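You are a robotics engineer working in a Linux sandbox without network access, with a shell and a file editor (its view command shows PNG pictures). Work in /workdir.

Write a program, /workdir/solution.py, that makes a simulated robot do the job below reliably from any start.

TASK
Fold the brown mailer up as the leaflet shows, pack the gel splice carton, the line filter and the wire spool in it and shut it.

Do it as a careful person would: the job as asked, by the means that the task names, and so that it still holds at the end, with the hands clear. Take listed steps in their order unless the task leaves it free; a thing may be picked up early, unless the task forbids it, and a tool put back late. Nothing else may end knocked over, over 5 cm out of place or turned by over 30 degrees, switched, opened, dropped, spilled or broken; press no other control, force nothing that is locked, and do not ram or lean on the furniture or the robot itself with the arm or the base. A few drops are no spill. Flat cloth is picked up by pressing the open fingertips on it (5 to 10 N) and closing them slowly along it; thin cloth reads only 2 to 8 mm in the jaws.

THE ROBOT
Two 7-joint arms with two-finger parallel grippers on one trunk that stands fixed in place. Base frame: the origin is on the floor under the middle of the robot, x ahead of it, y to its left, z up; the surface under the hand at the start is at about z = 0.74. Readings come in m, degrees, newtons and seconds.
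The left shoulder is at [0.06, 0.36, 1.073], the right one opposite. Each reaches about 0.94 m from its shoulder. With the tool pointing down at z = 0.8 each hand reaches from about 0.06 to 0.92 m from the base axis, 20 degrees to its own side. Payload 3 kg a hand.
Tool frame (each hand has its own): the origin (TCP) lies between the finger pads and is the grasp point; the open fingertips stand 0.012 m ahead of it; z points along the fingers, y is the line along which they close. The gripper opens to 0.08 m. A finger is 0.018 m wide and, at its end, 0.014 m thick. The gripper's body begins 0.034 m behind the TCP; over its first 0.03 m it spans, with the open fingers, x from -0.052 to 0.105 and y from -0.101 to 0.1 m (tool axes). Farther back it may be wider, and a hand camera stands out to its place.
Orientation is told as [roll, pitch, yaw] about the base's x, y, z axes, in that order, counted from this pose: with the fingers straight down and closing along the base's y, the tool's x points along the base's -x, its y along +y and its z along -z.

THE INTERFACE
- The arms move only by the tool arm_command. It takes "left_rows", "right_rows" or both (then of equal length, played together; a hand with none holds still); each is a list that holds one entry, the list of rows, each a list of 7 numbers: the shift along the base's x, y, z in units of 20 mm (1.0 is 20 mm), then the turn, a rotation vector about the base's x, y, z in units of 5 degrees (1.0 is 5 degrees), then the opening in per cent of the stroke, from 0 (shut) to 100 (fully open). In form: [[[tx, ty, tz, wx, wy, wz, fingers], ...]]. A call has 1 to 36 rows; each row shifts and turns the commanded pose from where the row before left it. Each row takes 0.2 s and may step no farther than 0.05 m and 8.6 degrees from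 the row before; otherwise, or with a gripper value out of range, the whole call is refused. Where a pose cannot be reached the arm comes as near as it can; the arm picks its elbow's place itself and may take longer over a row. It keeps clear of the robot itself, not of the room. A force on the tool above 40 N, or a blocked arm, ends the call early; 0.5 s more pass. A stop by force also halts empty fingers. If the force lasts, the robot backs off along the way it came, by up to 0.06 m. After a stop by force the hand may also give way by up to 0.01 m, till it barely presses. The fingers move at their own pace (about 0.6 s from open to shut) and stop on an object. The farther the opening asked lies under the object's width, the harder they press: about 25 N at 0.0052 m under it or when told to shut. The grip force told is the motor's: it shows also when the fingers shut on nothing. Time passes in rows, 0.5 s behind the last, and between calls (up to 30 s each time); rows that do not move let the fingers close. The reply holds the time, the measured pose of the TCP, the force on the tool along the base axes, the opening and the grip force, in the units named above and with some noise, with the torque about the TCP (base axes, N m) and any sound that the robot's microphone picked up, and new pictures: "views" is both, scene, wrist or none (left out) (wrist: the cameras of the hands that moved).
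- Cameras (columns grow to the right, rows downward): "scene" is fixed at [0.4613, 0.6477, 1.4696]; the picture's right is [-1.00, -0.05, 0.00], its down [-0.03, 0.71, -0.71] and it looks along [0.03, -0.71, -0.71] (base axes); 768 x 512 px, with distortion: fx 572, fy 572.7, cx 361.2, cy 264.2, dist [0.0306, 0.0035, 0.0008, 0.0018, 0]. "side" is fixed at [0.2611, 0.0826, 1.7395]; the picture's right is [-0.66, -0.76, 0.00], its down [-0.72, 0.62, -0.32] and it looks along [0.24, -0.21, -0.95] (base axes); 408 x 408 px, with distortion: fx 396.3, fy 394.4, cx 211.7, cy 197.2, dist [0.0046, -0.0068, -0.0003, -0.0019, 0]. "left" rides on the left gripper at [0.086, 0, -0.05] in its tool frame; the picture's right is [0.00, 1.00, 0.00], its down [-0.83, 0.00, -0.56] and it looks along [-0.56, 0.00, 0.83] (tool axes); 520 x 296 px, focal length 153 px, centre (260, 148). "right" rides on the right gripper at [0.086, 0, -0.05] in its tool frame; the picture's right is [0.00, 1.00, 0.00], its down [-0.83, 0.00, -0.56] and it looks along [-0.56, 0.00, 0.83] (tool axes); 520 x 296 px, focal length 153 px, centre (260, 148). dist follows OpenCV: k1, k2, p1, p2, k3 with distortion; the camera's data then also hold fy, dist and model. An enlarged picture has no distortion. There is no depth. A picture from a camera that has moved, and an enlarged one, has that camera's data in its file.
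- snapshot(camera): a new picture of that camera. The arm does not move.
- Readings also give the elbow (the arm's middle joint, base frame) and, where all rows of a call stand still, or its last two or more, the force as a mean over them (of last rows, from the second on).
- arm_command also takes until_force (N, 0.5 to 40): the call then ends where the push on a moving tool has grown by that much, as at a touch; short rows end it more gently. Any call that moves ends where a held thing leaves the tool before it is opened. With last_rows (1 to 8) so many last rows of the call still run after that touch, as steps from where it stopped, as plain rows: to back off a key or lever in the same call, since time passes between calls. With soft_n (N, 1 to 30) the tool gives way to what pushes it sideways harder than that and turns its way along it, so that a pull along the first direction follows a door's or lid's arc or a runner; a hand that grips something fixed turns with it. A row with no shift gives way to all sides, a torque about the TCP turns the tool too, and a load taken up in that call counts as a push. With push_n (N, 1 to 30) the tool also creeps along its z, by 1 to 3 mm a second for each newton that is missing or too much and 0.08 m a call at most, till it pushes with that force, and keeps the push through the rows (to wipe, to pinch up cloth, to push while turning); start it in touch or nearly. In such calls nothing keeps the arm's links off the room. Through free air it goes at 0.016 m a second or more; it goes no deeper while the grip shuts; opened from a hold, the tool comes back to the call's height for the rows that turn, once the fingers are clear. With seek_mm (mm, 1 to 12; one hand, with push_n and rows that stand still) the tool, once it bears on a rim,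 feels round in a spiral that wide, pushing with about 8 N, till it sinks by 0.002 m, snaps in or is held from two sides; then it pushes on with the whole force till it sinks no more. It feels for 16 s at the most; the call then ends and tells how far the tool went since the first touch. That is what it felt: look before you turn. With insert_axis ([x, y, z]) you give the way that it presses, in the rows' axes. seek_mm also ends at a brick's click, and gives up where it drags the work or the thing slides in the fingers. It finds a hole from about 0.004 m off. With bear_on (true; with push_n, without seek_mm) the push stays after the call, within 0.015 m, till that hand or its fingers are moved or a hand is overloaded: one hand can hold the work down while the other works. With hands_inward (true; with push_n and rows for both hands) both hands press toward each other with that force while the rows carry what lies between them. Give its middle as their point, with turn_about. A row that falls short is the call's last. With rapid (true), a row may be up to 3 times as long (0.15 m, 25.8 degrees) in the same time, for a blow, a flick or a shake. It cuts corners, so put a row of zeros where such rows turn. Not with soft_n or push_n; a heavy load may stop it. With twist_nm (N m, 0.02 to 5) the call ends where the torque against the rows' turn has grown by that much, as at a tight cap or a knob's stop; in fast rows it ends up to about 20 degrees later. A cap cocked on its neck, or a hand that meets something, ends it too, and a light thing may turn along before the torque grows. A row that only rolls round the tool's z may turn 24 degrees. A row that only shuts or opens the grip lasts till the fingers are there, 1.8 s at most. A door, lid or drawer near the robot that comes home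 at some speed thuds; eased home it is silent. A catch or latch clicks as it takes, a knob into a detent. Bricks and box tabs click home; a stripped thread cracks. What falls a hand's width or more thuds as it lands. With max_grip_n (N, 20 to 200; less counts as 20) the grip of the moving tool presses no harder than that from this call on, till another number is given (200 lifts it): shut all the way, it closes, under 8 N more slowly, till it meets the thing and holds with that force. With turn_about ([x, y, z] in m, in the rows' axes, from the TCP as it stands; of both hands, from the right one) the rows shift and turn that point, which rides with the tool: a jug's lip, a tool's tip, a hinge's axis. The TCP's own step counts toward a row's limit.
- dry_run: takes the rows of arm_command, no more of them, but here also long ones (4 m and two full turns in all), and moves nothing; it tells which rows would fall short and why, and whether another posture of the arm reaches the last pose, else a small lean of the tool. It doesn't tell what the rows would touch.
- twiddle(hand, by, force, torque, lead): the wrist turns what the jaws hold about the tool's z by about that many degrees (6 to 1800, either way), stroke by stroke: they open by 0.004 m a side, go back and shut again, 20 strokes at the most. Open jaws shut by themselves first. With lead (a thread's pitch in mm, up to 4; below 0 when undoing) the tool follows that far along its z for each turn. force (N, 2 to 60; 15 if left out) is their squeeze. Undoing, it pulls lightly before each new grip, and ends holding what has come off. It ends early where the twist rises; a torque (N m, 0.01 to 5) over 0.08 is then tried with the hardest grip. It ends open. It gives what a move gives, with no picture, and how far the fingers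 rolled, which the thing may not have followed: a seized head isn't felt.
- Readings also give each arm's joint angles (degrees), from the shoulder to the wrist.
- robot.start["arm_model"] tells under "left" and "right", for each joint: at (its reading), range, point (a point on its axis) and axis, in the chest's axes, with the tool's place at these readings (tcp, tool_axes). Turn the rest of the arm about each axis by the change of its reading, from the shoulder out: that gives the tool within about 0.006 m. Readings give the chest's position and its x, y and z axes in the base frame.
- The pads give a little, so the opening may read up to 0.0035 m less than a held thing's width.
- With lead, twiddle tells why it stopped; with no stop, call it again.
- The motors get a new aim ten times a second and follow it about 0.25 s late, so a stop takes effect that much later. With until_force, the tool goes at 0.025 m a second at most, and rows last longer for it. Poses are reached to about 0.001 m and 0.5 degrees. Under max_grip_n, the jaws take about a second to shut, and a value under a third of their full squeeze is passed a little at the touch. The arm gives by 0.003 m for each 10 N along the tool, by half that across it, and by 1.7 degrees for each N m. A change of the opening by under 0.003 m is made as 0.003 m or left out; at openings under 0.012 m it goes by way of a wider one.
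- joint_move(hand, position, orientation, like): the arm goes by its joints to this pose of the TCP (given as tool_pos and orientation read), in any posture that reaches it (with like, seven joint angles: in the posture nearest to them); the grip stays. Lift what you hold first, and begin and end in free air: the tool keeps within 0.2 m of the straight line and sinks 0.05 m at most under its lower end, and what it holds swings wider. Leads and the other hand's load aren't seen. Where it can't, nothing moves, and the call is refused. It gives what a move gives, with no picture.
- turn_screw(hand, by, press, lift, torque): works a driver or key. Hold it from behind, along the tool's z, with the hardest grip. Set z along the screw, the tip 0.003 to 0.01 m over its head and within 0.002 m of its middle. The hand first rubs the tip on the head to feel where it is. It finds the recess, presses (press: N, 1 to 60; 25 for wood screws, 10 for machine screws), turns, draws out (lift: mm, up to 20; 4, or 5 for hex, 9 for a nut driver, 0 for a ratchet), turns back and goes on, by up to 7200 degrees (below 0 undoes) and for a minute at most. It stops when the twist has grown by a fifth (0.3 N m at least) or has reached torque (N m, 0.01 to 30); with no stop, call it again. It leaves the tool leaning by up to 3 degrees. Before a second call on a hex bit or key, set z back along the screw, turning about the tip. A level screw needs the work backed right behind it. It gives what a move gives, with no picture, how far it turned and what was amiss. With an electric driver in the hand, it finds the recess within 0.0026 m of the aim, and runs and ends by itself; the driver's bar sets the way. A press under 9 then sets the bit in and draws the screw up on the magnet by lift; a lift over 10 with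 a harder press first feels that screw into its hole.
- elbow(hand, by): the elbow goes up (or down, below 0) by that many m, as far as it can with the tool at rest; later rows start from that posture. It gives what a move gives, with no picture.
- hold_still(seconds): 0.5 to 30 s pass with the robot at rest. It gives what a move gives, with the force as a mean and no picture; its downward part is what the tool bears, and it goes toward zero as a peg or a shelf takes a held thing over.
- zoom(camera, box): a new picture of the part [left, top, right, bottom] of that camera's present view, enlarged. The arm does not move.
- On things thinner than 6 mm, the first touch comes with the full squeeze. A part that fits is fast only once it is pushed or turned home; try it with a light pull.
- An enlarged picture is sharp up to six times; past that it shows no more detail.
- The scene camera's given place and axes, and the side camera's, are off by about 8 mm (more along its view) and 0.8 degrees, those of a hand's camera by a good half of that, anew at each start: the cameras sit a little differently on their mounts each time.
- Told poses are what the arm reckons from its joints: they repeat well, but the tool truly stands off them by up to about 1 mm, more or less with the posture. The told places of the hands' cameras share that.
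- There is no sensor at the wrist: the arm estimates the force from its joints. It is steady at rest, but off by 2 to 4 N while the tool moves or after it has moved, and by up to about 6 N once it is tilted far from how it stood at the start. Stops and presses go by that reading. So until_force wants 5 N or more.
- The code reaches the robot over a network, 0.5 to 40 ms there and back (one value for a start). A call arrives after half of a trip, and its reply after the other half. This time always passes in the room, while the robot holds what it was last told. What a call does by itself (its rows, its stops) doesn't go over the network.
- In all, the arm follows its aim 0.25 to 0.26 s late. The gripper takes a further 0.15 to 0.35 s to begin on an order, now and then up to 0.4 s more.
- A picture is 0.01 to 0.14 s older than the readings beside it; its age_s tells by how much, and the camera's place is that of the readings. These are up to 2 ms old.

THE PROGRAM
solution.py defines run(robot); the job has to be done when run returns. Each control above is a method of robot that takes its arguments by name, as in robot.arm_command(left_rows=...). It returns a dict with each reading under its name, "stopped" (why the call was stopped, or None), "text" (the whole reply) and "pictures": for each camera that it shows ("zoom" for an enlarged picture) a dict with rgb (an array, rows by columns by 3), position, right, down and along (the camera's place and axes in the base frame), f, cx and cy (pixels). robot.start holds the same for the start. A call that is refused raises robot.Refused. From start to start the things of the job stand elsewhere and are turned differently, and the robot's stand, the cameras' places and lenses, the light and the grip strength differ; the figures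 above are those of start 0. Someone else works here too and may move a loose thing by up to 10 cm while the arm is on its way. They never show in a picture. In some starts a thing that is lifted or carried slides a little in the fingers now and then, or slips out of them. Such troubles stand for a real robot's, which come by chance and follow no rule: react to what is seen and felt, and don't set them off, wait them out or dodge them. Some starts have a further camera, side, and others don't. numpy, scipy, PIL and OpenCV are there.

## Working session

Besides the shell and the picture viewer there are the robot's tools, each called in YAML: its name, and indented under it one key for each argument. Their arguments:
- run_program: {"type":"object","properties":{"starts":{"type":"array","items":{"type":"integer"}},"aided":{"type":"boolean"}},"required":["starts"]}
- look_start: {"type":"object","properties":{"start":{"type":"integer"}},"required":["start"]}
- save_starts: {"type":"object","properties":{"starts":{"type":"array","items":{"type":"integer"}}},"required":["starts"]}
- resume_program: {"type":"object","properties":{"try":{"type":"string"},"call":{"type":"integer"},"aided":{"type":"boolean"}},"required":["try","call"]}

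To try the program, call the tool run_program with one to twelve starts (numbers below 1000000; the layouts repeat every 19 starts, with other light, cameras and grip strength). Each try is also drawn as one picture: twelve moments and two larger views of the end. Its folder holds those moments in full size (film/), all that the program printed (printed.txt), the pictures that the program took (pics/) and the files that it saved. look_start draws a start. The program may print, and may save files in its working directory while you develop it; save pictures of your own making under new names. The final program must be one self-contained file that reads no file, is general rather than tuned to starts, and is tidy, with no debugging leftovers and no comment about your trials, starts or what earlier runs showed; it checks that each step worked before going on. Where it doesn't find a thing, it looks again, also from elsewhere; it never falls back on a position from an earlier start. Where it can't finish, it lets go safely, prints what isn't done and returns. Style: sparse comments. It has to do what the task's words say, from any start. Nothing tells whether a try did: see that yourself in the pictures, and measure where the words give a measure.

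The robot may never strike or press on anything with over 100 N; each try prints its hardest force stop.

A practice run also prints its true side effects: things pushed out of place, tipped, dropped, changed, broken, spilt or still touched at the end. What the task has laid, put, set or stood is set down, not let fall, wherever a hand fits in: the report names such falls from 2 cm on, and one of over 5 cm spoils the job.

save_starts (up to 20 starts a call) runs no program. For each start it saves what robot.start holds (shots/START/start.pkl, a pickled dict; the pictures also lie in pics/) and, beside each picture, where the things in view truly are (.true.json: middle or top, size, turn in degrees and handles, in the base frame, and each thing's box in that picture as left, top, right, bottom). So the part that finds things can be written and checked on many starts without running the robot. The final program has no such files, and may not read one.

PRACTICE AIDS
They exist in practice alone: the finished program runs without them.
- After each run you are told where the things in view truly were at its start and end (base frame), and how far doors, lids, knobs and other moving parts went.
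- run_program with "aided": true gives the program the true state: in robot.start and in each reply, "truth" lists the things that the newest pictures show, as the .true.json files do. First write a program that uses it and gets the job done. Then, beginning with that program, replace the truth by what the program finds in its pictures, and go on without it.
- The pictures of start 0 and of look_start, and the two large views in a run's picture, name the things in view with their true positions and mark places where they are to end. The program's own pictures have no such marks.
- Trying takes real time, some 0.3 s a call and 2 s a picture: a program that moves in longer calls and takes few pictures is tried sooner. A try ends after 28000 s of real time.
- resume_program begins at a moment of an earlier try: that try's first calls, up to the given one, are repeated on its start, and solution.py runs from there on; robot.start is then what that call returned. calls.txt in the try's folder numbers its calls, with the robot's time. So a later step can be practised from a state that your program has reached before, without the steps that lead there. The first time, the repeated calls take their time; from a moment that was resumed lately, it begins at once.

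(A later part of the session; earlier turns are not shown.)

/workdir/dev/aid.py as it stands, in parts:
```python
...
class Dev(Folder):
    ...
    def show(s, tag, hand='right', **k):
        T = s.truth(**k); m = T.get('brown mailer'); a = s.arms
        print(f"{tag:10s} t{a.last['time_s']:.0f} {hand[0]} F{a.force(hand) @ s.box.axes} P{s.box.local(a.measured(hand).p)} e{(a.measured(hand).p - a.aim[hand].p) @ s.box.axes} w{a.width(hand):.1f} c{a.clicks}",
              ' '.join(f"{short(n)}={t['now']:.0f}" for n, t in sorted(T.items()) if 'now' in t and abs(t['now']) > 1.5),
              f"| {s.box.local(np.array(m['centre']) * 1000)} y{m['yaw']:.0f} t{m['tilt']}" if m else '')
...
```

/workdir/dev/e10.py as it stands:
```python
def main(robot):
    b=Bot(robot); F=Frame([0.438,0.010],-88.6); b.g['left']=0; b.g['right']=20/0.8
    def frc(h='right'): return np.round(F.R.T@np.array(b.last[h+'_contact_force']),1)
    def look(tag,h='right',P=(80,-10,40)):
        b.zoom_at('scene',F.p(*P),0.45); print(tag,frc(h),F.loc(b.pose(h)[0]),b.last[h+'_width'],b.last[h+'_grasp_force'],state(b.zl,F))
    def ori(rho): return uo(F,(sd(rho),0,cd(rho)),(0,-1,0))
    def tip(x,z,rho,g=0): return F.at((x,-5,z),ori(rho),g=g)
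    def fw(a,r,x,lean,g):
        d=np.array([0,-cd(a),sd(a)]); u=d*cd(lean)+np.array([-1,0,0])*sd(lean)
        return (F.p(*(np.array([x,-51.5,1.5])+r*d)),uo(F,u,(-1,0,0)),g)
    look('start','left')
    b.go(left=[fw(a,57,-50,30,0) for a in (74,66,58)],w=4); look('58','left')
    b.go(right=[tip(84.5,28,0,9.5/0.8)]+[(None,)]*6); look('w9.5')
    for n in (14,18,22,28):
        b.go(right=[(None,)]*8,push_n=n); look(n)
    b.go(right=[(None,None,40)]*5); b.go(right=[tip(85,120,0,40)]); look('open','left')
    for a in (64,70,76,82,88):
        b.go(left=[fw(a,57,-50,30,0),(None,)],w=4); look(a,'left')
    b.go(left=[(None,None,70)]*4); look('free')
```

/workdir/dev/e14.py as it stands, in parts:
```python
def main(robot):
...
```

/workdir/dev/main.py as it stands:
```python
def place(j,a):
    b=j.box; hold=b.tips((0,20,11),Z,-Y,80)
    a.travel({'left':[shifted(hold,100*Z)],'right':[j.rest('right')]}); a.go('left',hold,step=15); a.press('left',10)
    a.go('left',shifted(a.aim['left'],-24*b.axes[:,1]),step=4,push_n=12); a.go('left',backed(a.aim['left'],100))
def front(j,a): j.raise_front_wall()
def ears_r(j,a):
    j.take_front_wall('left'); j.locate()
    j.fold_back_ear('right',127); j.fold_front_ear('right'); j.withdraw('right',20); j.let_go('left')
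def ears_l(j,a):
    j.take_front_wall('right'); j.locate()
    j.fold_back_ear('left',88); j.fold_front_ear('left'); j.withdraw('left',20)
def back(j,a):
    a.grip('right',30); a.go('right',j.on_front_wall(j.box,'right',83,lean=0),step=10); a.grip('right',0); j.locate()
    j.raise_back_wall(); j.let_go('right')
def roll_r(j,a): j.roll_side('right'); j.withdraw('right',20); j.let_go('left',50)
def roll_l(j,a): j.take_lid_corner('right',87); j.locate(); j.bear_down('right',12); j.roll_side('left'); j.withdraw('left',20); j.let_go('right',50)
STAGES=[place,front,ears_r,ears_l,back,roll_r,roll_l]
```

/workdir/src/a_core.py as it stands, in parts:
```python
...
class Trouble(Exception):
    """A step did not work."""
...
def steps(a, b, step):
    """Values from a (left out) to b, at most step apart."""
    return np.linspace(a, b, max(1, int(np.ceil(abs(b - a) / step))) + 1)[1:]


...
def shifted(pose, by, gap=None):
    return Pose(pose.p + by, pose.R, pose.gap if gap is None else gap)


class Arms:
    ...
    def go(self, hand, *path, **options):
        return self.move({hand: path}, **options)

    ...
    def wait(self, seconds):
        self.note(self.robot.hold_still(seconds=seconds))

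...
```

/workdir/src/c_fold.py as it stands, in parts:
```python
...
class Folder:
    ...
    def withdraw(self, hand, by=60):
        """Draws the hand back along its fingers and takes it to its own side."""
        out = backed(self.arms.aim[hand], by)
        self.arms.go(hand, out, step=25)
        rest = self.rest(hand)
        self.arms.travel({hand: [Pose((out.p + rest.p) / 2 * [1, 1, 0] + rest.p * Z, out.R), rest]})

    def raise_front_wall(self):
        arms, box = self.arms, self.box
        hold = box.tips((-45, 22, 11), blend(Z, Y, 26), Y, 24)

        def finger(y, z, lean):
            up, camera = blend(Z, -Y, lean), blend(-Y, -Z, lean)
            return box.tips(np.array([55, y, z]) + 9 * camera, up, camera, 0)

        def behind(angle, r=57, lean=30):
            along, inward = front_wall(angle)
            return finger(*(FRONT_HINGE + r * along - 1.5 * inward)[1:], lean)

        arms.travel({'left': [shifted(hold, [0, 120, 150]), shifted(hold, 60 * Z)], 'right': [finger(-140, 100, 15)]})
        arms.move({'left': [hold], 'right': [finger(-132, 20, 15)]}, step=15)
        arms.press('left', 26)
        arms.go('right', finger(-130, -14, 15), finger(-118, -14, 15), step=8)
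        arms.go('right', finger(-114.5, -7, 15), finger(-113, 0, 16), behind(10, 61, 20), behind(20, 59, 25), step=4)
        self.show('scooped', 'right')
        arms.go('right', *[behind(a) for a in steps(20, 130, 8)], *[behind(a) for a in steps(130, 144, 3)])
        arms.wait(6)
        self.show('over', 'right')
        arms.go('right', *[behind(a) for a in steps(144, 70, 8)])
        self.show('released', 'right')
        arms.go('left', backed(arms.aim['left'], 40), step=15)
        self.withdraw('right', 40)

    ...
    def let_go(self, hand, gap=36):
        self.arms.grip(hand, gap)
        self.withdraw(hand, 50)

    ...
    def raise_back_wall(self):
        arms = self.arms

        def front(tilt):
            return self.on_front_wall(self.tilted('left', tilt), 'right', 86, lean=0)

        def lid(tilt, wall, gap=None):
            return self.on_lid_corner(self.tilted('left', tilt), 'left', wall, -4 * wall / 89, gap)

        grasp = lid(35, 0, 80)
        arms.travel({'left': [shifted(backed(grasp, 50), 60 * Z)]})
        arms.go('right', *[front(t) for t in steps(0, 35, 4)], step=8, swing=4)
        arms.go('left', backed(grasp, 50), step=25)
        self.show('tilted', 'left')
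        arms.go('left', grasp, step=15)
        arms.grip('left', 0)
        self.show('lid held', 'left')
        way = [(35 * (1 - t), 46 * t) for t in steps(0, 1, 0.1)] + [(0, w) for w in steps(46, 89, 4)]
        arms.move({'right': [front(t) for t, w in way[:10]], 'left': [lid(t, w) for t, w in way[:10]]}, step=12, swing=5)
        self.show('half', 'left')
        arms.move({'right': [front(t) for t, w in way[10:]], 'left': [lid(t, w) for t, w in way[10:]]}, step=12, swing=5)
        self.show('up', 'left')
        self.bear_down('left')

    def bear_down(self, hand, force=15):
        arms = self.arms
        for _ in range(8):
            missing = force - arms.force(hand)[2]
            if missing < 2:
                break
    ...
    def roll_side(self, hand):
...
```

```bash
cd /workdir; sed -n 1,22p runs/034*/printed.txt | cut -c1-175 | grep -v "ear \|front held"; for r in 020 021 022 023; do echo "# $r"; cut -c1-150 runs/$r*/printed.txt | sed 's/LBE=[-0-9]* //;s/| box.*//' | head -12; done; cat dev/e10.py | tail -12
```

```text
tilted     t60 l F[2.5 0.1 3.5] P[-62.6 -53.6  74. ] e[ 0.2 -0.1  0.9] w2.9 c0 FW=88 LOW=3 LWT=6 | [-3.   0.2 26. ] y-87 t10
## ears_r t 102.5 [-47.1, -37.2, 57.3, 155.7, 39.1, 53.4, -66.7] [20.8, -21.3, -10.5, 157.2, -5.5, 43.8, -30.3]
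tilted     t112 r F[ 0.6 -0.7 -1.4] P[ 62.4 -52.6  65.8] e[0.4 0.9 0.2] w2.9 c0 FW=89 RBE=89 RFE=94 ROW=10 | [ 2.  -0.1 20. ] y-87 t11
## ears_l t 148.1 [-9.0, -22.4, 17.2, 157.7, 9.4, 43.9, -45.0] [74.1, 21.5, -27.9, 141.8, 108.4, 26.4, -148.9]
tilted     t159 l F[ 1.7  0.1 -0.5] P[-76.6 237.2 116.4] e[-0.9  1.2 -0.3] w79.9 c0 FW=92 LFE=92 RBE=88 RFE=93 ROW=35 | [20. -0. 57.] y-86 t35
lid held   t162 l F[0.9 2.3 0.9] P[-42.9 208.3  92.8] e[-0.7  0.9 -0.4] w2.6 c0 FW=86 LBE=89 LFE=92 RFE=93 ROW=34 | [18.  -0.9 52. ] y-86 t34
half       t166 l F[0.8 6.3 1.5] P[-74.2 165.2 112.6] e[-2.2  3.1  1.2] w2.6 c0 BW=30 FW=92 LBE=89 LFE=92 lid=10 RBE=88 RFE=93 ROW=16 | [-0.2 -4.   6. ] y-86 t5
up         t169 l F[0.7 3.6 5.9] P[-73.2  62.6 158.8] e[-1.2  2.2  1.7] w2.6 c0 BW=82 FW=87 LBE=89 LFE=92 lid=4 RBE=88 RFE=93 ROW=16 | [-0.2 -3.   2. ] y-86 t0
pressed    t172 l F[ 1.   3.7 15.8] P[-73.2  62.9 158.7] e[-1.2  2.5  4.5] w2.6 c0 BW=81 FW=87 LBE=89 LFE=92 lid=5 RBE=88 RFE=93 ROW=16 | [-0.2 -3.   2. ] y-86 t0
## back t 178.7 [-31.2, 21.4, 52.7, 136.5, 75.3, 36.6, -133.7] [133.7, 37.2, -120.5, 154.2, 39.6, 54.4, -63.9]
# 020
w13 [-1.5 -0.9  4.2] [83.2 -4.7 43.3] 0.0143 FW=82 LWT=1 RFE=89 RIW=99 ROW=90 RWT=73 
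push10 [-0.5 -2.   9.4] [82.9 -4.6 43.1] 0.0141 FW=82 LWT=1 RFE=90 RIW=101 ROW=90 RWT=72 
angles: [113.7, 41.2, -63.0, 148.6, 122.4, 47.8, -141.1]
left_elbow: [0.032, 0.1139, 1.286]
right_tool_pos: [0.4354, -0.073, 0.7831]
right_orientation: [-0.3, 0.0, 1.3]
right_contact_force: [-2.0, 0.5, 9.4]
right_mean force: [-2.42, 0.09, 9.54]
right_ft_torque: [0.07, 0.18, 0.15]
right_width: 0.0141
right_grasp_force: 6.6
right_joint angles: [49.0, 22.6, -9.5, 140.9, 11.7, 17.2, 27.7]
# 021
w20 [-3.5 -1.1  4.5] [83.  -4.3 42. ] 0.0209 2.4 FW=82 LWT=1 RFE=89 RIW=86 ROW=89 RWT=82 
STOP stopped in row 4 (right hand): the held thing left the tool; the comma
w9.5 [-0.1  0.4  0.9] [85.1 -5.1 42.1] 0.0092 7.0 FW=82 LWT=1 RFE=90 RIW=109 ROW=90 RWT=71 
push15 [ 2.8 -1.8 14.2] [84.7 -4.  37.1] 0.0095 8.0 FW=82 LWT=1 RFE=90 RIW=102 ROW=90 RWT=79 
   !! heard: click
push28 [ 5.9 -6.2 27.4] [84.2 -3.8 36.5] 0.0095 7.8 FW=82 LWT=1 RFE=90 RIW=98 ROW=90 RWT=83 
w0 [ 6.  -6.3 27.4] [84.2 -3.7 36.5] 0.009 39.0 FW=82 LWT=1 RFE=90 RIW=98 ROW=90 RWT=83 
push28 [ 4.9 -3.9 26.5] [84.1 -3.7 36.5] 0.009 39.3 FW=82 LWT=1 RFE=90 RIW=98 ROW=90 RWT=83 
open [ 1.  -2.8  2.1] [84.2 -3.9 36.9] 0.0321 0.0 FW=83 LWT=1 RFE=90 RIW=96 ROW=90 RWT=83 
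free [ 1.1 -0.8 -0.3] [ 86.5  -6.8 129.6] 0.0321 0.1 FW=87 LWT=1 RFE=89 RIW=97 ROW=90 RWT=83 
# 022
start [ 0.8  0.7 -0.3] [-51.  -59.   48.6] 0.0026 39.3 FW=82 LWT=1 RFE=90 RIW=102 ROW=90 RWT=79 
   !! heard: click
58 [ 6.1 12.3 -1.5] [-48.8 -77.8  49.2] 0.0101 38.9 FW=81 LWT=1 RBE=1 RFE=89 RIW=101 ROW=90 RWT=79 
18 [-5.3 -9.2 18.2] [80.4 -6.7 38.8] 0.0106 19.5 FW=81 LWT=1 RBE=1 RFE=89 RIW=101 ROW=90 RWT=79 
22 [ -4.2 -11.9  21.7] [80.3 -6.5 38.5] 0.0106 20.0 FW=81 LWT=1 RBE=1 RFE=89 RIW=101 ROW=90 RWT=79 
26 [ -4.4 -10.8  25.6] [80.4 -6.4 38.4] 0.0106 19.8 FW=81 LWT=1 RBE=1 RFE=89 RIW=101 ROW=90 RWT=79 
30 [ -3.5 -12.3  31.1] [80.1 -6.2 38.1] 0.0108 20.6 FW=81 LWT=1 RBE=1 RFE=89 RIW=102 ROW=90 RWT=79 
   !! right hand out of reach, approached as far as the arm can: row 1 (row 1: the arm can't take that pose from this posture; short by 0.0 m and 4.0 
ABORT
# 023
start [3.5 0.4 3.3] [-50.  -58.7  48.5] 0.0026 39.3 FW=82 LWT=1 RFE=89 RIW=86 ROW=89 RWT=82 
58 [ 9.  10.5  0.8] [-48.8 -79.1  49.5] 0.0068 38.9 BW=-1 FW=81 LWT=1 RFE=89 RIW=90 ROW=89 RWT=79 
w9.5 [-7.9 -9.9 16.4] [81.4 -7.3 45.5] 0.0134 19.6 BW=-1 FW=80 LWT=1 RFE=89 RIW=105 ROW=90 RWT=70 
14 [ -6.  -10.   14.5] [82.2 -7.  45.6] 0.0117 13.4 BW=-1 FW=79 LWT=1 RFE=89 RIW=109 ROW=90 RWT=70 
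18 [ -6.3 -10.6  17.4] [82.1 -6.7 45.4] 0.011 10.5 BW=-1 FW=79 LWT=1 RFE=89 RIW=110 ROW=90 RWT=69 
22 [-6.2 -9.7 21.7] [81.9 -6.5 45.2] 0.0108 10.1 BW=-1 FW=79 LWT=1 RFE=90 RIW=112 ROW=90 RWT=68 
28 [-7.4 -7.3 27.2] [81.2 -4.9 43.3] 0.0108 9.6 BW=-1 FW=79 LWT=1 RFE=90 RIW=112 ROW=90 RWT=68 
open [0.2 0.7 1.4] [-51.2 -81.9  49.1] 0.0026 38.8 FW=58 LWT=1 RBE=2 RFE=78 RIW=67 ROW=51 RWT=44 
64 [ 0.9 -0.7  0.3] [-50.9 -76.7  51.9] 0.0026 38.6 FW=64 LWT=1 RBE=2 RFE=78 RIW=66 ROW=51 RWT=44 
70 [ 0.7  0.3 -0.2] [-51.2 -71.2  54.8] 0.0026 39.2 FW=70 LWT=1 RBE=3 RFE=78 RIW=66 ROW=51 RWT=44 
76 [ 1.2 -1.2  0.6] [-51.4 -65.8  56.5] 0.0026 39.1 FW=76 LWT=1 RBE=3 RFE=78 RIW=66 ROW=51 RWT=44 
82 [ 0.4 -1.1  0.1] [-52.  -59.4  57.2] 0.0026 39.6 FW=82 LWT=1 RBE=4 RFE=79 RIW=66 ROW=48 RWT=44 
    def fw(a,r,x,lean,g):
        d=np.array([0,-cd(a),sd(a)]); u=d*cd(lean)+np.array([-1,0,0])*sd(lean)
        return (F.p(*(np.array([x,-51.5,1.5])+r*d)),uo(F,u,(-1,0,0)),g)
    look('start','left')
    b.go(left=[fw(a,57,-50,30,0) for a in (74,66,58)],w=4); look('58','left')
    b.go(right=[tip(84.5,28,0,9.5/0.8)]+[(None,)]*6); look('w9.5')
    for n in (14,18,22,28):
        b.go(right=[(None,)]*8,push_n=n); look(n)
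    b.go(right=[(None,None,40)]*5); b.go(right=[tip(85,120,0,40)]); look('open','left')
    for a in (64,70,76,82,88):
        b.go(left=[fw(a,57,-50,30,0),(None,)],w=4); look(a,'left')
    b.go(left=[(None,None,70)]*4); look('free')
```

```bash
cd /workdir; cut -c1-110 runs/026*/printed.txt | head -20; python3 - <<'E'
s=open('src/c_fold.py').read()
s=s.replace("steps(130, 144, 3)])\n        arms.wait(6)","steps(130, 148, 2)])\n        arms.wait(10)").replace("steps(144, 70, 8)","steps(148, 70, 8)")
s=s.replace("""        self.bear_down('left')

""","""        self.bear_down('left')
        self.let_go('right')
        arms.go('left', shifted(arms.aim['left'], -11 * self.box.axes[:, 1]), step=2)
        self.show('upright', 'left')
        self.bear_down('left')

""")
open('src/c_fold.py','w').write(s)
s=open('dev/main.py').read()
s=s.replace("j.raise_back_wall(); j.let_go('right')","j.raise_back_wall()").replace("j.roll_side('right'); j.withdraw('right',20); j.let_go('left',50)","j.roll_side('right')\n    if not a.clicks: raise Trouble('no click')\n    j.withdraw('right',20); j.let_go('left',50)").replace("def roll_r(j,a): j.","def roll_r(j,a):\n    j.")
open('dev/main.py','w').write(s)
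E
dev/mk front roll_l
```

```text
over [1.1 0.3 1.8] [0.31, -0.5, -0.17] [-40.8 -13.9  44.4] 0.0026 129.6 BW=1 FW=130 | box [-0.9  2.5  2. ] yaw
5 [1.2 0.6 1.7] [0.32, -0.5, -0.19] [-40.8 -13.8  44.2] 0.0026 129.7 FW=130 | box [-0.9  2.5  2. ] yaw -88.0 t
rel [ 0.4  0.3 -0.2] [0.18, -0.05, -0.04] [-40.5 -68.8  55.7] 0.0396 74.1 FW=74 | box [-0.1 -2.5  2. ] yaw -88
over [-0.1 -0.4  2.3] [0.29, -0.35, -0.04] [-40.7 -13.6  44.3] 0.0026 130.6 FW=131 | box [-1.   1.5  1. ] yaw 
30 [ 0.3 -0.1  2.7] [0.31, -0.35, -0.02] [-40.5 -13.6  44.2] 0.0026 130.7 FW=131 | box [0.  1.5 1. ] yaw -88.0
rel [ 0.3  0.1 -0.3] [0.1, -0.08, 0.16] [-40.  -68.9  56.1] 0.0396 74.7 FW=75 | box [-0.1 -2.5  2. ] yaw -88.0
over [ 0.7 -0.8  2.9] [0.32, -0.73, -0.1] [-40.3 -14.   44.4] 0.0026 130.7 FW=131 | box [0.  0.5 1. ] yaw -88.
30 [ 0.9 -1.5  2.7] [0.36, -0.7, -0.16] [-40.2 -14.   44.5] 0.0026 130.7 FW=131 | box [0.  0.5 1. ] yaw -88.0 
rel [-0.5  0.6  0.2] [0.04, -0.08, -0.14] [-40.  -69.3  56.7] 0.0396 74.6 FW=75 | box [-0.1 -2.5  2. ] yaw -88
over [ 1.4 -0.   4. ] [0.34, -0.51, -0.12] [-40.2 -14.1  44.9] 0.0026 130.8 FW=131 | box [0.  0.5 1. ] yaw -89
rel [0.8 0.3 0.7] [0.26, -0.06, -0.01] [-40.1 -69.6  57. ] 0.0396 74.7 FW=75 | box [-0.1 -2.5  2. ] yaw -88.0 
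over [ 1.5 -0.8  3.3] [0.35, -0.18, 0.04] [-40.  -13.8  45.2] 0.0026 130.9 FW=131 | box [0.  0.5 1. ] yaw -89.
rel [ 0.8 -0.1  0.7] [0.14, 0.06, 0.11] [-39.7 -69.5  57.5] 0.0396 74.7 FW=75 | box [-0.1 -2.5  2. ] yaw -88.0
```

resume_program:
  try: "033_start4"
  call: 10
  aided: true

```text
start 4: the program ran to its end; ended at 199 s after 119 calls; force stops 1, the hardest at 40 N; side effects: mailer lid is still touched; mailer flap is still touched; mailer left dust is still touched; mailer right inner is still touched; picture: runs/035_start4/film.png
truly, at the start (base frame, m): brown mailer middle [0.464, 0.012, 0.741], turned -88.0 degrees; gel splice carton middle [0.421, -0.313, 0.748], turned -17.0 degrees; brown mailer inside top [0.468, 0.012, 0.743], turned -88.0 degrees; line filter middle [0.62, -0.296, 0.749], turned -141.0 degrees; wire spool middle [0.692, 0.205, 0.748], turned -13.0 degrees; brown mailer left lid wing middle [0.629, 0.118, 0.741], turned to 0.0 degrees (shut 90.0, open 0.0); brown mailer left back ear middle [0.544, 0.122, 0.741], turned to 0.0 degrees (shut 90.0, open 0.0); brown mailer right inner wall middle [0.469, -0.183, 0.741], turned to -0.0 degrees (shut 90.0, open 0.0); brown mailer left inner wall middle [0.458, 0.207, 0.741], turned to -0.0 degrees (shut 90.0, open 0.0); brown mailer left wall top middle [0.459, 0.171, 0.741], turned to -0.0 degrees (shut 90.0, open 0.0); brown mailer lid middle [0.632, 0.017, 0.741], turned to -0.0 degrees (shut 90.0, open 0.0); leaflet middle [0.918, 0.078, 0.873], turned -87.0 degrees; brown mailer left outer wall middle [0.46, 0.134, 0.741], turned to -0.0 degrees (shut 90.0, open 0.0); brown mailer tuck flap middle [0.712, 0.019, 0.741], turned to -0.0 degrees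 (shut 90.0, open 0.0); brown mailer right wall top middle [0.468, -0.147, 0.741], turned to -0.0 degrees (shut 90.0, open 0.0); splice tray middle [0.685, 0.475, 0.745], turned -1.0 degrees
truly, at the end (base frame, m): brown mailer middle [0.437, 0.029, 0.747], turned -89.0 degrees; gel splice carton middle [0.421, -0.313, 0.748], turned -17.0 degrees; brown mailer inside top [0.441, 0.029, 0.748], turned -89.0 degrees; line filter middle [0.62, -0.296, 0.749], turned -141.0 degrees; wire spool middle [0.692, 0.205, 0.748], turned -13.0 degrees; brown mailer right inner wall middle [0.447, -0.103, 0.843], turned to 4.7 degrees (shut 90.0, open 0.0); brown mailer left lid wing middle [0.5, 0.131, 0.858], turned to 1.8 degrees (shut 90.0, open 0.0); brown mailer right wall top middle [0.444, -0.093, 0.808], turned to 8.7 degrees (shut 90.0, open 0.0); brown mailer tuck flap middle [0.508, 0.03, 0.937], turned to -0.0 degrees (shut 90.0, open 0.0); brown mailer lid middle [0.502, 0.03, 0.858], turned to 4.8 degrees (shut 90.0, open 0.0); brown mailer right outer wall middle [0.441, -0.076, 0.776], turned to 61.2 degrees (shut 90.0, open 0.0); brown mailer right lid wing middle [0.499, -0.072, 0.857], turned to 10.3 degrees (shut 90.0, open 0.0); brown mailer right back ear middle [0.472, -0.056, 0.777], turned to 89.0 degrees (shut 90.0, open 0.0); brown mailer right front ear middle [0.41, -0.055, 0.783], turned to 94.1 degrees (shut 90.0, open 0.0); brown mailer left back ear middle [0.469, 0.115, 0.777], turned to 88.8 degrees (shut 90.0, open 0.0); brown mailer back wall middle [0.493, 0.03, 0.775], turned to 86.3 degrees (shut 90.0, open 0.0)
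truly, parts that move: brown mailer left lid wing turns from 90 (shut) to 0 (open) degrees: 0 at the start, 0 to 3.4 on the way, 1.8 at the end; brown mailer left back ear turns from 90 (shut) to 0 (open) degrees: 0 at the start, 0 to 152.9 on the way, 88.8 at the end; brown mailer right inner wall turns from 90 (shut) to 0 (open) degrees: -0 at the start, -0 to 14 on the way, 4.7 at the end; brown mailer left inner wall turns from 90 (shut) to 0 (open) degrees: -0 at the start, -0 to 1.2 on the way, 1.2 at the end; brown mailer left wall top turns from 90 (shut) to 0 (open) degrees: -0 at the start, -0 to 2.6 on the way, 1.1 at the end; brown mailer lid turns from 90 (shut) to 0 (open) degrees: -0 at the start, -4.7 to 9.2 on the way, 4.8 at the end; brown mailer left outer wall turns from 90 (shut) to 0 (open) degrees: -0 at the start, -0 to 6.1 on the way, 6.1 at the end; brown mailer tuck flap turns from 90 (shut) to 0 (open) degrees: -0 at the start, -0 to -0 on the way, -0 at the end
 P[-61.3  86.   31.4] e[ 1.  -0.   0.8] w0.0 c0 FW=87 LBE=153 RBE=89 RFE=94 | [ 1. -0.  2.] y-88 t0
ear free   t132 l F[ 0.7 -0.2  1.2] P[-107.2   85.2  106.7] e[ 0.5 -0.8 -0.1] w0.0 c0 FW=87 LBE=89 LFE=-8 RBE=89 RFE=94 | [ 1. -0.  2.] y-88 t0
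ear over   t147 l F[1.1 0.8 1.2] P[-59.5 -30.9  58. ] e[ 0.5  0.7 -0.3] w0.0 c0 FW=83 LBE=89 LFE=157 RBE=89 RFE=94 | [-0. -1.  2.] y-88 t0
ear free   t150 l F[ 1.  -0.9 -0.1] P[-109.9  -41.3  125.4] e[-0.1  0.2 -0.2] w0.0 c0 FW=83 LBE=89 LFE=92 RBE=89 RFE=94 | [-0. -1.  2.] y-88 t0
## ears_l t 153.7 [-10.4, -22.5, 19.4, 157.4, 10.8, 44.7, -45.4] [73.7, 21.1, -27.6, 142.4, 110.4, 26.0, -150.1]
tilted     t164 l F[ 1.2 -0.3 -0.4] P[-75.9 236.  116.8] e[-0.2 -0.1  0.1] w79.9 c0 FW=92 LFE=92 RBE=89 RFE=94 ROW=34 | [20.  -0.7 58. ] y-88 t35
lid held   t167 l F[2.6 1.6 0.7] P[-42.7 207.5  93.4] e[-0.5  0.1  0.2] w2.6 c0 FW=87 LBE=89 LFE=92 RFE=94 ROW=34 | [17.  -0.6 52. ] y-88 t34
half       t172 l F[-0.7  6.2  1. ] P[-73.3 164.3 112.7] e[-1.3  2.2  1.3] w2.6 c0 BW=30 FW=92 LBE=89 LFE=92 lid=9 RBE=89 RFE=94 ROW=15 | [-0.2 -5.   6. ] y-87 t5
up         t175 l F[0.2 3.4 3.7] P[-72.5  61.9 158.1] e[-0.5  1.4  1. ] w2.6 c0 BW=83 FW=87 LBE=89 lid=3 RBE=89 RFE=94 RLW=10 ROW=15 | [-0.1 -3.   2. ] y-87 t0
pressed    t177 l F[ 0.9  3.7 13.2] P[-72.6  62.  158. ] e[-0.6  1.5  3.9] w2.6 c0 BW=82 FW=87 LBE=89 lid=4 RBE=89 RFE=94 RLW=10 ROW=15 | [-0.1 -3.   2. ] y-87 t0
upright    t184 l F[ 0.7  2.9 14.3] P[-72.   51.4 158.6] e[-0.   2.   4.5] w2.6 c0 BW=90 FW=86 LBE=89 LFE=92 lid=-4 RBE=89 RLW=10 | [-0.2 -5.   1. ] y-88 t0
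pressed    t184 l F[ 0.7  2.9 14.3] P[-72.   51.4 158.6] e[-0.   2.   4.5] w2.6 c0 BW=90 FW=86 LBE=89 LFE=92 lid=-4 RBE=89 RLW=10 | [-0.2 -5.   1. ] y-88 t0
## back t 185.2 [-38.8, 24.9, 61.7, 138.1, 71.9, 32.4, -132.6] [64.2, -35.7, -56.5, 155.3, -37.6, 52.8, -6.8]
down       t190 r F[ 1.1 -1.4 -0.3] P[264.1  -5.1  25.1] e[ 2.  -0.1 -0.2] w0.0 c0 BW=91 LBE=89 LFE=92 LOW=6 lid=-5 RLW=10 ROW=15 | [-1.  0. 11.] y-88 t6
under      t193 r F[ 3.2 -1.6  0.3] P[232.6  -5.9  49.4] e[ 1.8 -0.9  0.4] w0.0 c0 BW=90 LBE=89 LFE=92 lid=-5 RBE=89 RFE=94 RIW=2 ROW=20 RWT=2 | [-0. -1.  2.] y-88 t0
(45, 100)  t196 r F[12.2 -4.1 -0.7] P[167.4  -5.4  96.6] e[ 3.9 -0.4  0.4] w38.9 c0 BW=90 LBE=89 lid=-4 RBE=89 RFE=94 RIW=7 RLW=10 ROW=59 RWT=12 | [-0. -1.  2.] y-88 t1
TROUBLE a hand ran into something: stopped in row 3 (right hand): the force on the tool passed its limit at 40 N (t ['stages:454', 'roll_r:471', 'roll_side:410', 'go:169']
```

```bash
cd /workdir; ls; ls runs | tail -5; cat dev/mk; cat dev/marks; cat src/a_core.py
```

```text
__pycache__
dev
out
pics
runs
shots
solution.py
src
start0
031_start4
032_start4
033_start4
034_start4
035_start4
#!/bin/bash
cd /workdir; (cat src/a_core.py src/c_fold.py dev/aid.py dev/main.py; echo "FIRST,LAST='$1','$2'") > solution.py; python3 -m py_compile solution.py
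#!/usr/bin/env python3
import sys,glob
d=sorted(glob.glob('/workdir/runs/*'))[-1] if len(sys.argv)<2 else glob.glob(f'/workdir/runs/{int(sys.argv[1]):03d}_*')[0]
C=[l.split() for l in open(d+'/calls.txt')]
print(d.split('/')[-1],[(l.split()[1],[c[0] for c in C if c[3]=='hold_still' and abs(float(c[1])-float(l.split(' t ')[1].split()[0]))<0.11]) for l in open(d+'/printed.txt') if l.startswith('##')])
"""Folds the brown mailer, packs the three parts and shuts it.

Lengths are mm and angles degrees. The mailer's frame has its origin on the table under the
middle of the base, y toward the lid, x to the right and z up.
"""
from collections import namedtuple

import cv2
import numpy as np
from scipy.optimize import least_squares
from scipy.spatial.transform import Rotation

X, Y, Z = np.eye(3)
DOWN = np.diag([-1.0, 1.0, -1.0])
HANDS = ('left', 'right')
SIDE = {'left': -1, 'right': 1}
OTHER = {'left': 'right', 'right': 'left'}
TABLE = 740.0

Pose = namedtuple('Pose', 'p R gap', defaults=(None, None, None))
STILL = Pose()


class Trouble(Exception):
    """A step did not work."""


def sin(a):
    return np.sin(np.radians(a))


def cos(a):
    return np.cos(np.radians(a))


def unit(v):
    return np.asarray(v, float) / np.linalg.norm(v)


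def turn(rotvec):
    return Rotation.from_rotvec(np.radians(rotvec)).as_matrix()


def rotvec(R):
    return Rotation.from_matrix(R).as_rotvec(degrees=True)


def wrap(a, period=360):
    return (a + period / 2) % period - period / 2


def steps(a, b, step):
    """Values from a (left out) to b, at most step apart."""
    return np.linspace(a, b, max(1, int(np.ceil(abs(b - a) / step))) + 1)[1:]


def blend(a, b, angle):
    return a * cos(angle) + b * sin(angle)


class Frame:
    """A frame on the table; a mirrored one lets the left hand do what is written for the right."""

    def __init__(self, origin, axes):
        self.origin, self.axes = np.asarray(origin, float), axes

    @classmethod
    def on_table(cls, x, y, yaw):
        return cls((x, y, TABLE), turn(yaw * Z))

    def side(self, hand):
        return Frame(self.origin, self.axes * [SIDE[hand], 1, 1])

    def turned(self, pivot, by):
        R = turn(by)
        return Frame(self.point(pivot - R @ pivot), self.axes @ R)

    def point(self, p):
        return self.origin + np.asarray(p, float) @ self.axes.T

    def local(self, p):
        return (np.asarray(p, float) - self.origin) @ self.axes

    def pose(self, tcp, up, camera, gap=None):
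        """up points from the fingertips to the wrist, camera toward the hand camera's side."""
        z = -unit(self.axes @ up)
        x = self.axes @ camera
        x = unit(x - z * (x @ z))
        return Pose(self.point(tcp), np.c_[x, np.cross(z, x), z], gap)

    def tips(self, at, up, camera, gap=None):
        return self.pose(np.asarray(at, float) + 12 * unit(up), up, camera, gap)


def backed(pose, by, gap=None):
    """The pose drawn back along the fingers."""
    return Pose(pose.p - by * pose.R[:, 2], pose.R, pose.gap if gap is None else gap)


def shifted(pose, by, gap=None):
    return Pose(pose.p + by, pose.R, pose.gap if gap is None else gap)


class Arms:
    MID_YAW = {'left': -63, 'right': 55}

    def __init__(self, robot):
        self.robot, self.last = robot, robot.start
        self.aim = {h: self.measured(h)._replace(gap=min(80, self.width(h))) for h in HANDS}
        self.clicks = 0
        self.unsure = set()

    def measured(self, hand):
        R = Rotation.from_euler('xyz', self.last[hand + '_orientation'], degrees=True).as_matrix()
        return Pose(1000 * np.array(self.last[hand + '_tool_pos']), R @ DOWN)

    def width(self, hand):
        return 1000 * self.last[hand + '_width']

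    def force(self, hand):
        return np.array(self.last[hand + '_contact_force'])

    def note(self, reply):
        self.last = reply
        self.clicks += 'click' in reply['text']

    def resync(self, hand):
        """After a stop or a press the aim is where the tool stands, less the arm's give."""
        p, R, _ = self.measured(hand)
        f, z = self.force(hand), R[:, 2]
        self.aim[hand] = Pose(p - 0.15 * (f + z * (z @ f)), R, self.aim[hand].gap)
        self.unsure.add(hand)

    def plan(self, paths, step, swing):
        """Rows that take each hand through its poses, the hands keeping time with each other."""
        aim = dict(self.aim)
        rows = {h: [] for h in paths}
        for i in range(max(map(len, paths.values()))):
            legs = {}
            for h, path in paths.items():
                goal = path[i] if i < len(path) else STILL
                goal = Pose(*(old if new is None else new for old, new in zip(aim[h], goal)))
                legs[h] = goal.p - aim[h].p, rotvec(goal.R @ aim[h].R.T), np.clip(goal.gap / 0.8, 0, 100)
                aim[h] = goal
            size = max(max(np.linalg.norm(d) / step, np.linalg.norm(r) / swing) for d, r, _ in legs.values())
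            n = max(1, int(np.ceil(size - 1e-6)))
            for h, (d, r, gap) in legs.items():
                rows[h] += [[float(v) for v in (*d / n / 20, *r / n / 5, gap)]] * n
        return rows, aim

    def move(self, paths, step=40, swing=8, **options):
        """Plays the paths; tells whether they ran to their end."""
        rows, self.aim = self.plan(paths, step, swing)
        count = len(rows[next(iter(rows))])
        for i in range(0, count, 36):
            self.note(self.robot.arm_command(**{h + '_rows': [r[i:i + 36]] for h, r in rows.items()}, **options))
            short, stopped = 'out of reach' in self.last['text'], self.last['stopped']
            if short or stopped or 'push_n' in options:
                for h in rows:
                    self.resync(h)
                if short:
                    raise Trouble('a pose is out of reach: ' + [l for l in self.last['text'].split('\n') if 'out of reach' in l][0][:200])
                if stopped and ('limit' in stopped or 'block' in stopped):
                    raise Trouble('a hand ran into something: ' + stopped[:80])
                return not stopped
        return True

    def go(self, hand, *path, **options):
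        return self.move({hand: path}, **options)

    def grip(self, hand, gap):
        self.go(hand, Pose(gap=gap), STILL, STILL)

    def press(self, hand, force):
        """Lowers the hand onto what lies just under it and keeps bearing on that."""
        if self.go(hand, shifted(self.aim[hand], -14 * Z), step=1.5, until_force=6):
            raise Trouble('nothing was felt under the %s hand' % hand)
        self.go(hand, *[STILL] * 6, push_n=force, bear_on=True)

    def wait(self, seconds):
        self.note(self.robot.hold_still(seconds=seconds))

    def yaw_and_lean(self, hand, R):
        up = -R[:, 2]
        axis = np.cross(Z, up)
        lean = axis / max(np.linalg.norm(axis), 1e-9) * np.degrees(np.arccos(np.clip(up[2], -1, 1)))
        flat = turn(-lean) @ R @ DOWN
        yaw = np.degrees(np.arctan2(flat[1, 0], flat[0, 0]))
        return self.MID_YAW[hand] + wrap(yaw - self.MID_YAW[hand]), lean

    def arc(self, hand, start, goal):
        """A straight way along which the wrist turns the way round that its joints allow."""
        (a, u), (b, v) = self.yaw_and_lean(hand, start.R), self.yaw_and_lean(hand, goal.R)
        shares = steps(0, 1, 1 / max(1, abs(b - a) / 23, np.linalg.norm(v - u) / 23))
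        return [Pose(start.p + t * (goal.p - start.p), turn(u + t * (v - u)) @ turn((a + t * (b - a)) * Z) @ DOWN, goal.gap)
                for t in shares]

    def travel(self, goals):
        """Moves through free air; goals holds a list of poses for each hand."""
        unsure = self.unsure & set(goals)
        if unsure:
            self.wait(0.5)
            self.aim.update({h: self.measured(h)._replace(gap=self.aim[h].gap) for h in unsure})
            self.unsure -= unsure
        paths = {}
        for h, poses in goals.items():
            paths[h] = [q for a, b in zip([self.aim[h], *poses], poses) for q in self.arc(h, a, b)]
        self.move(paths, step=48, swing=8.4)
```

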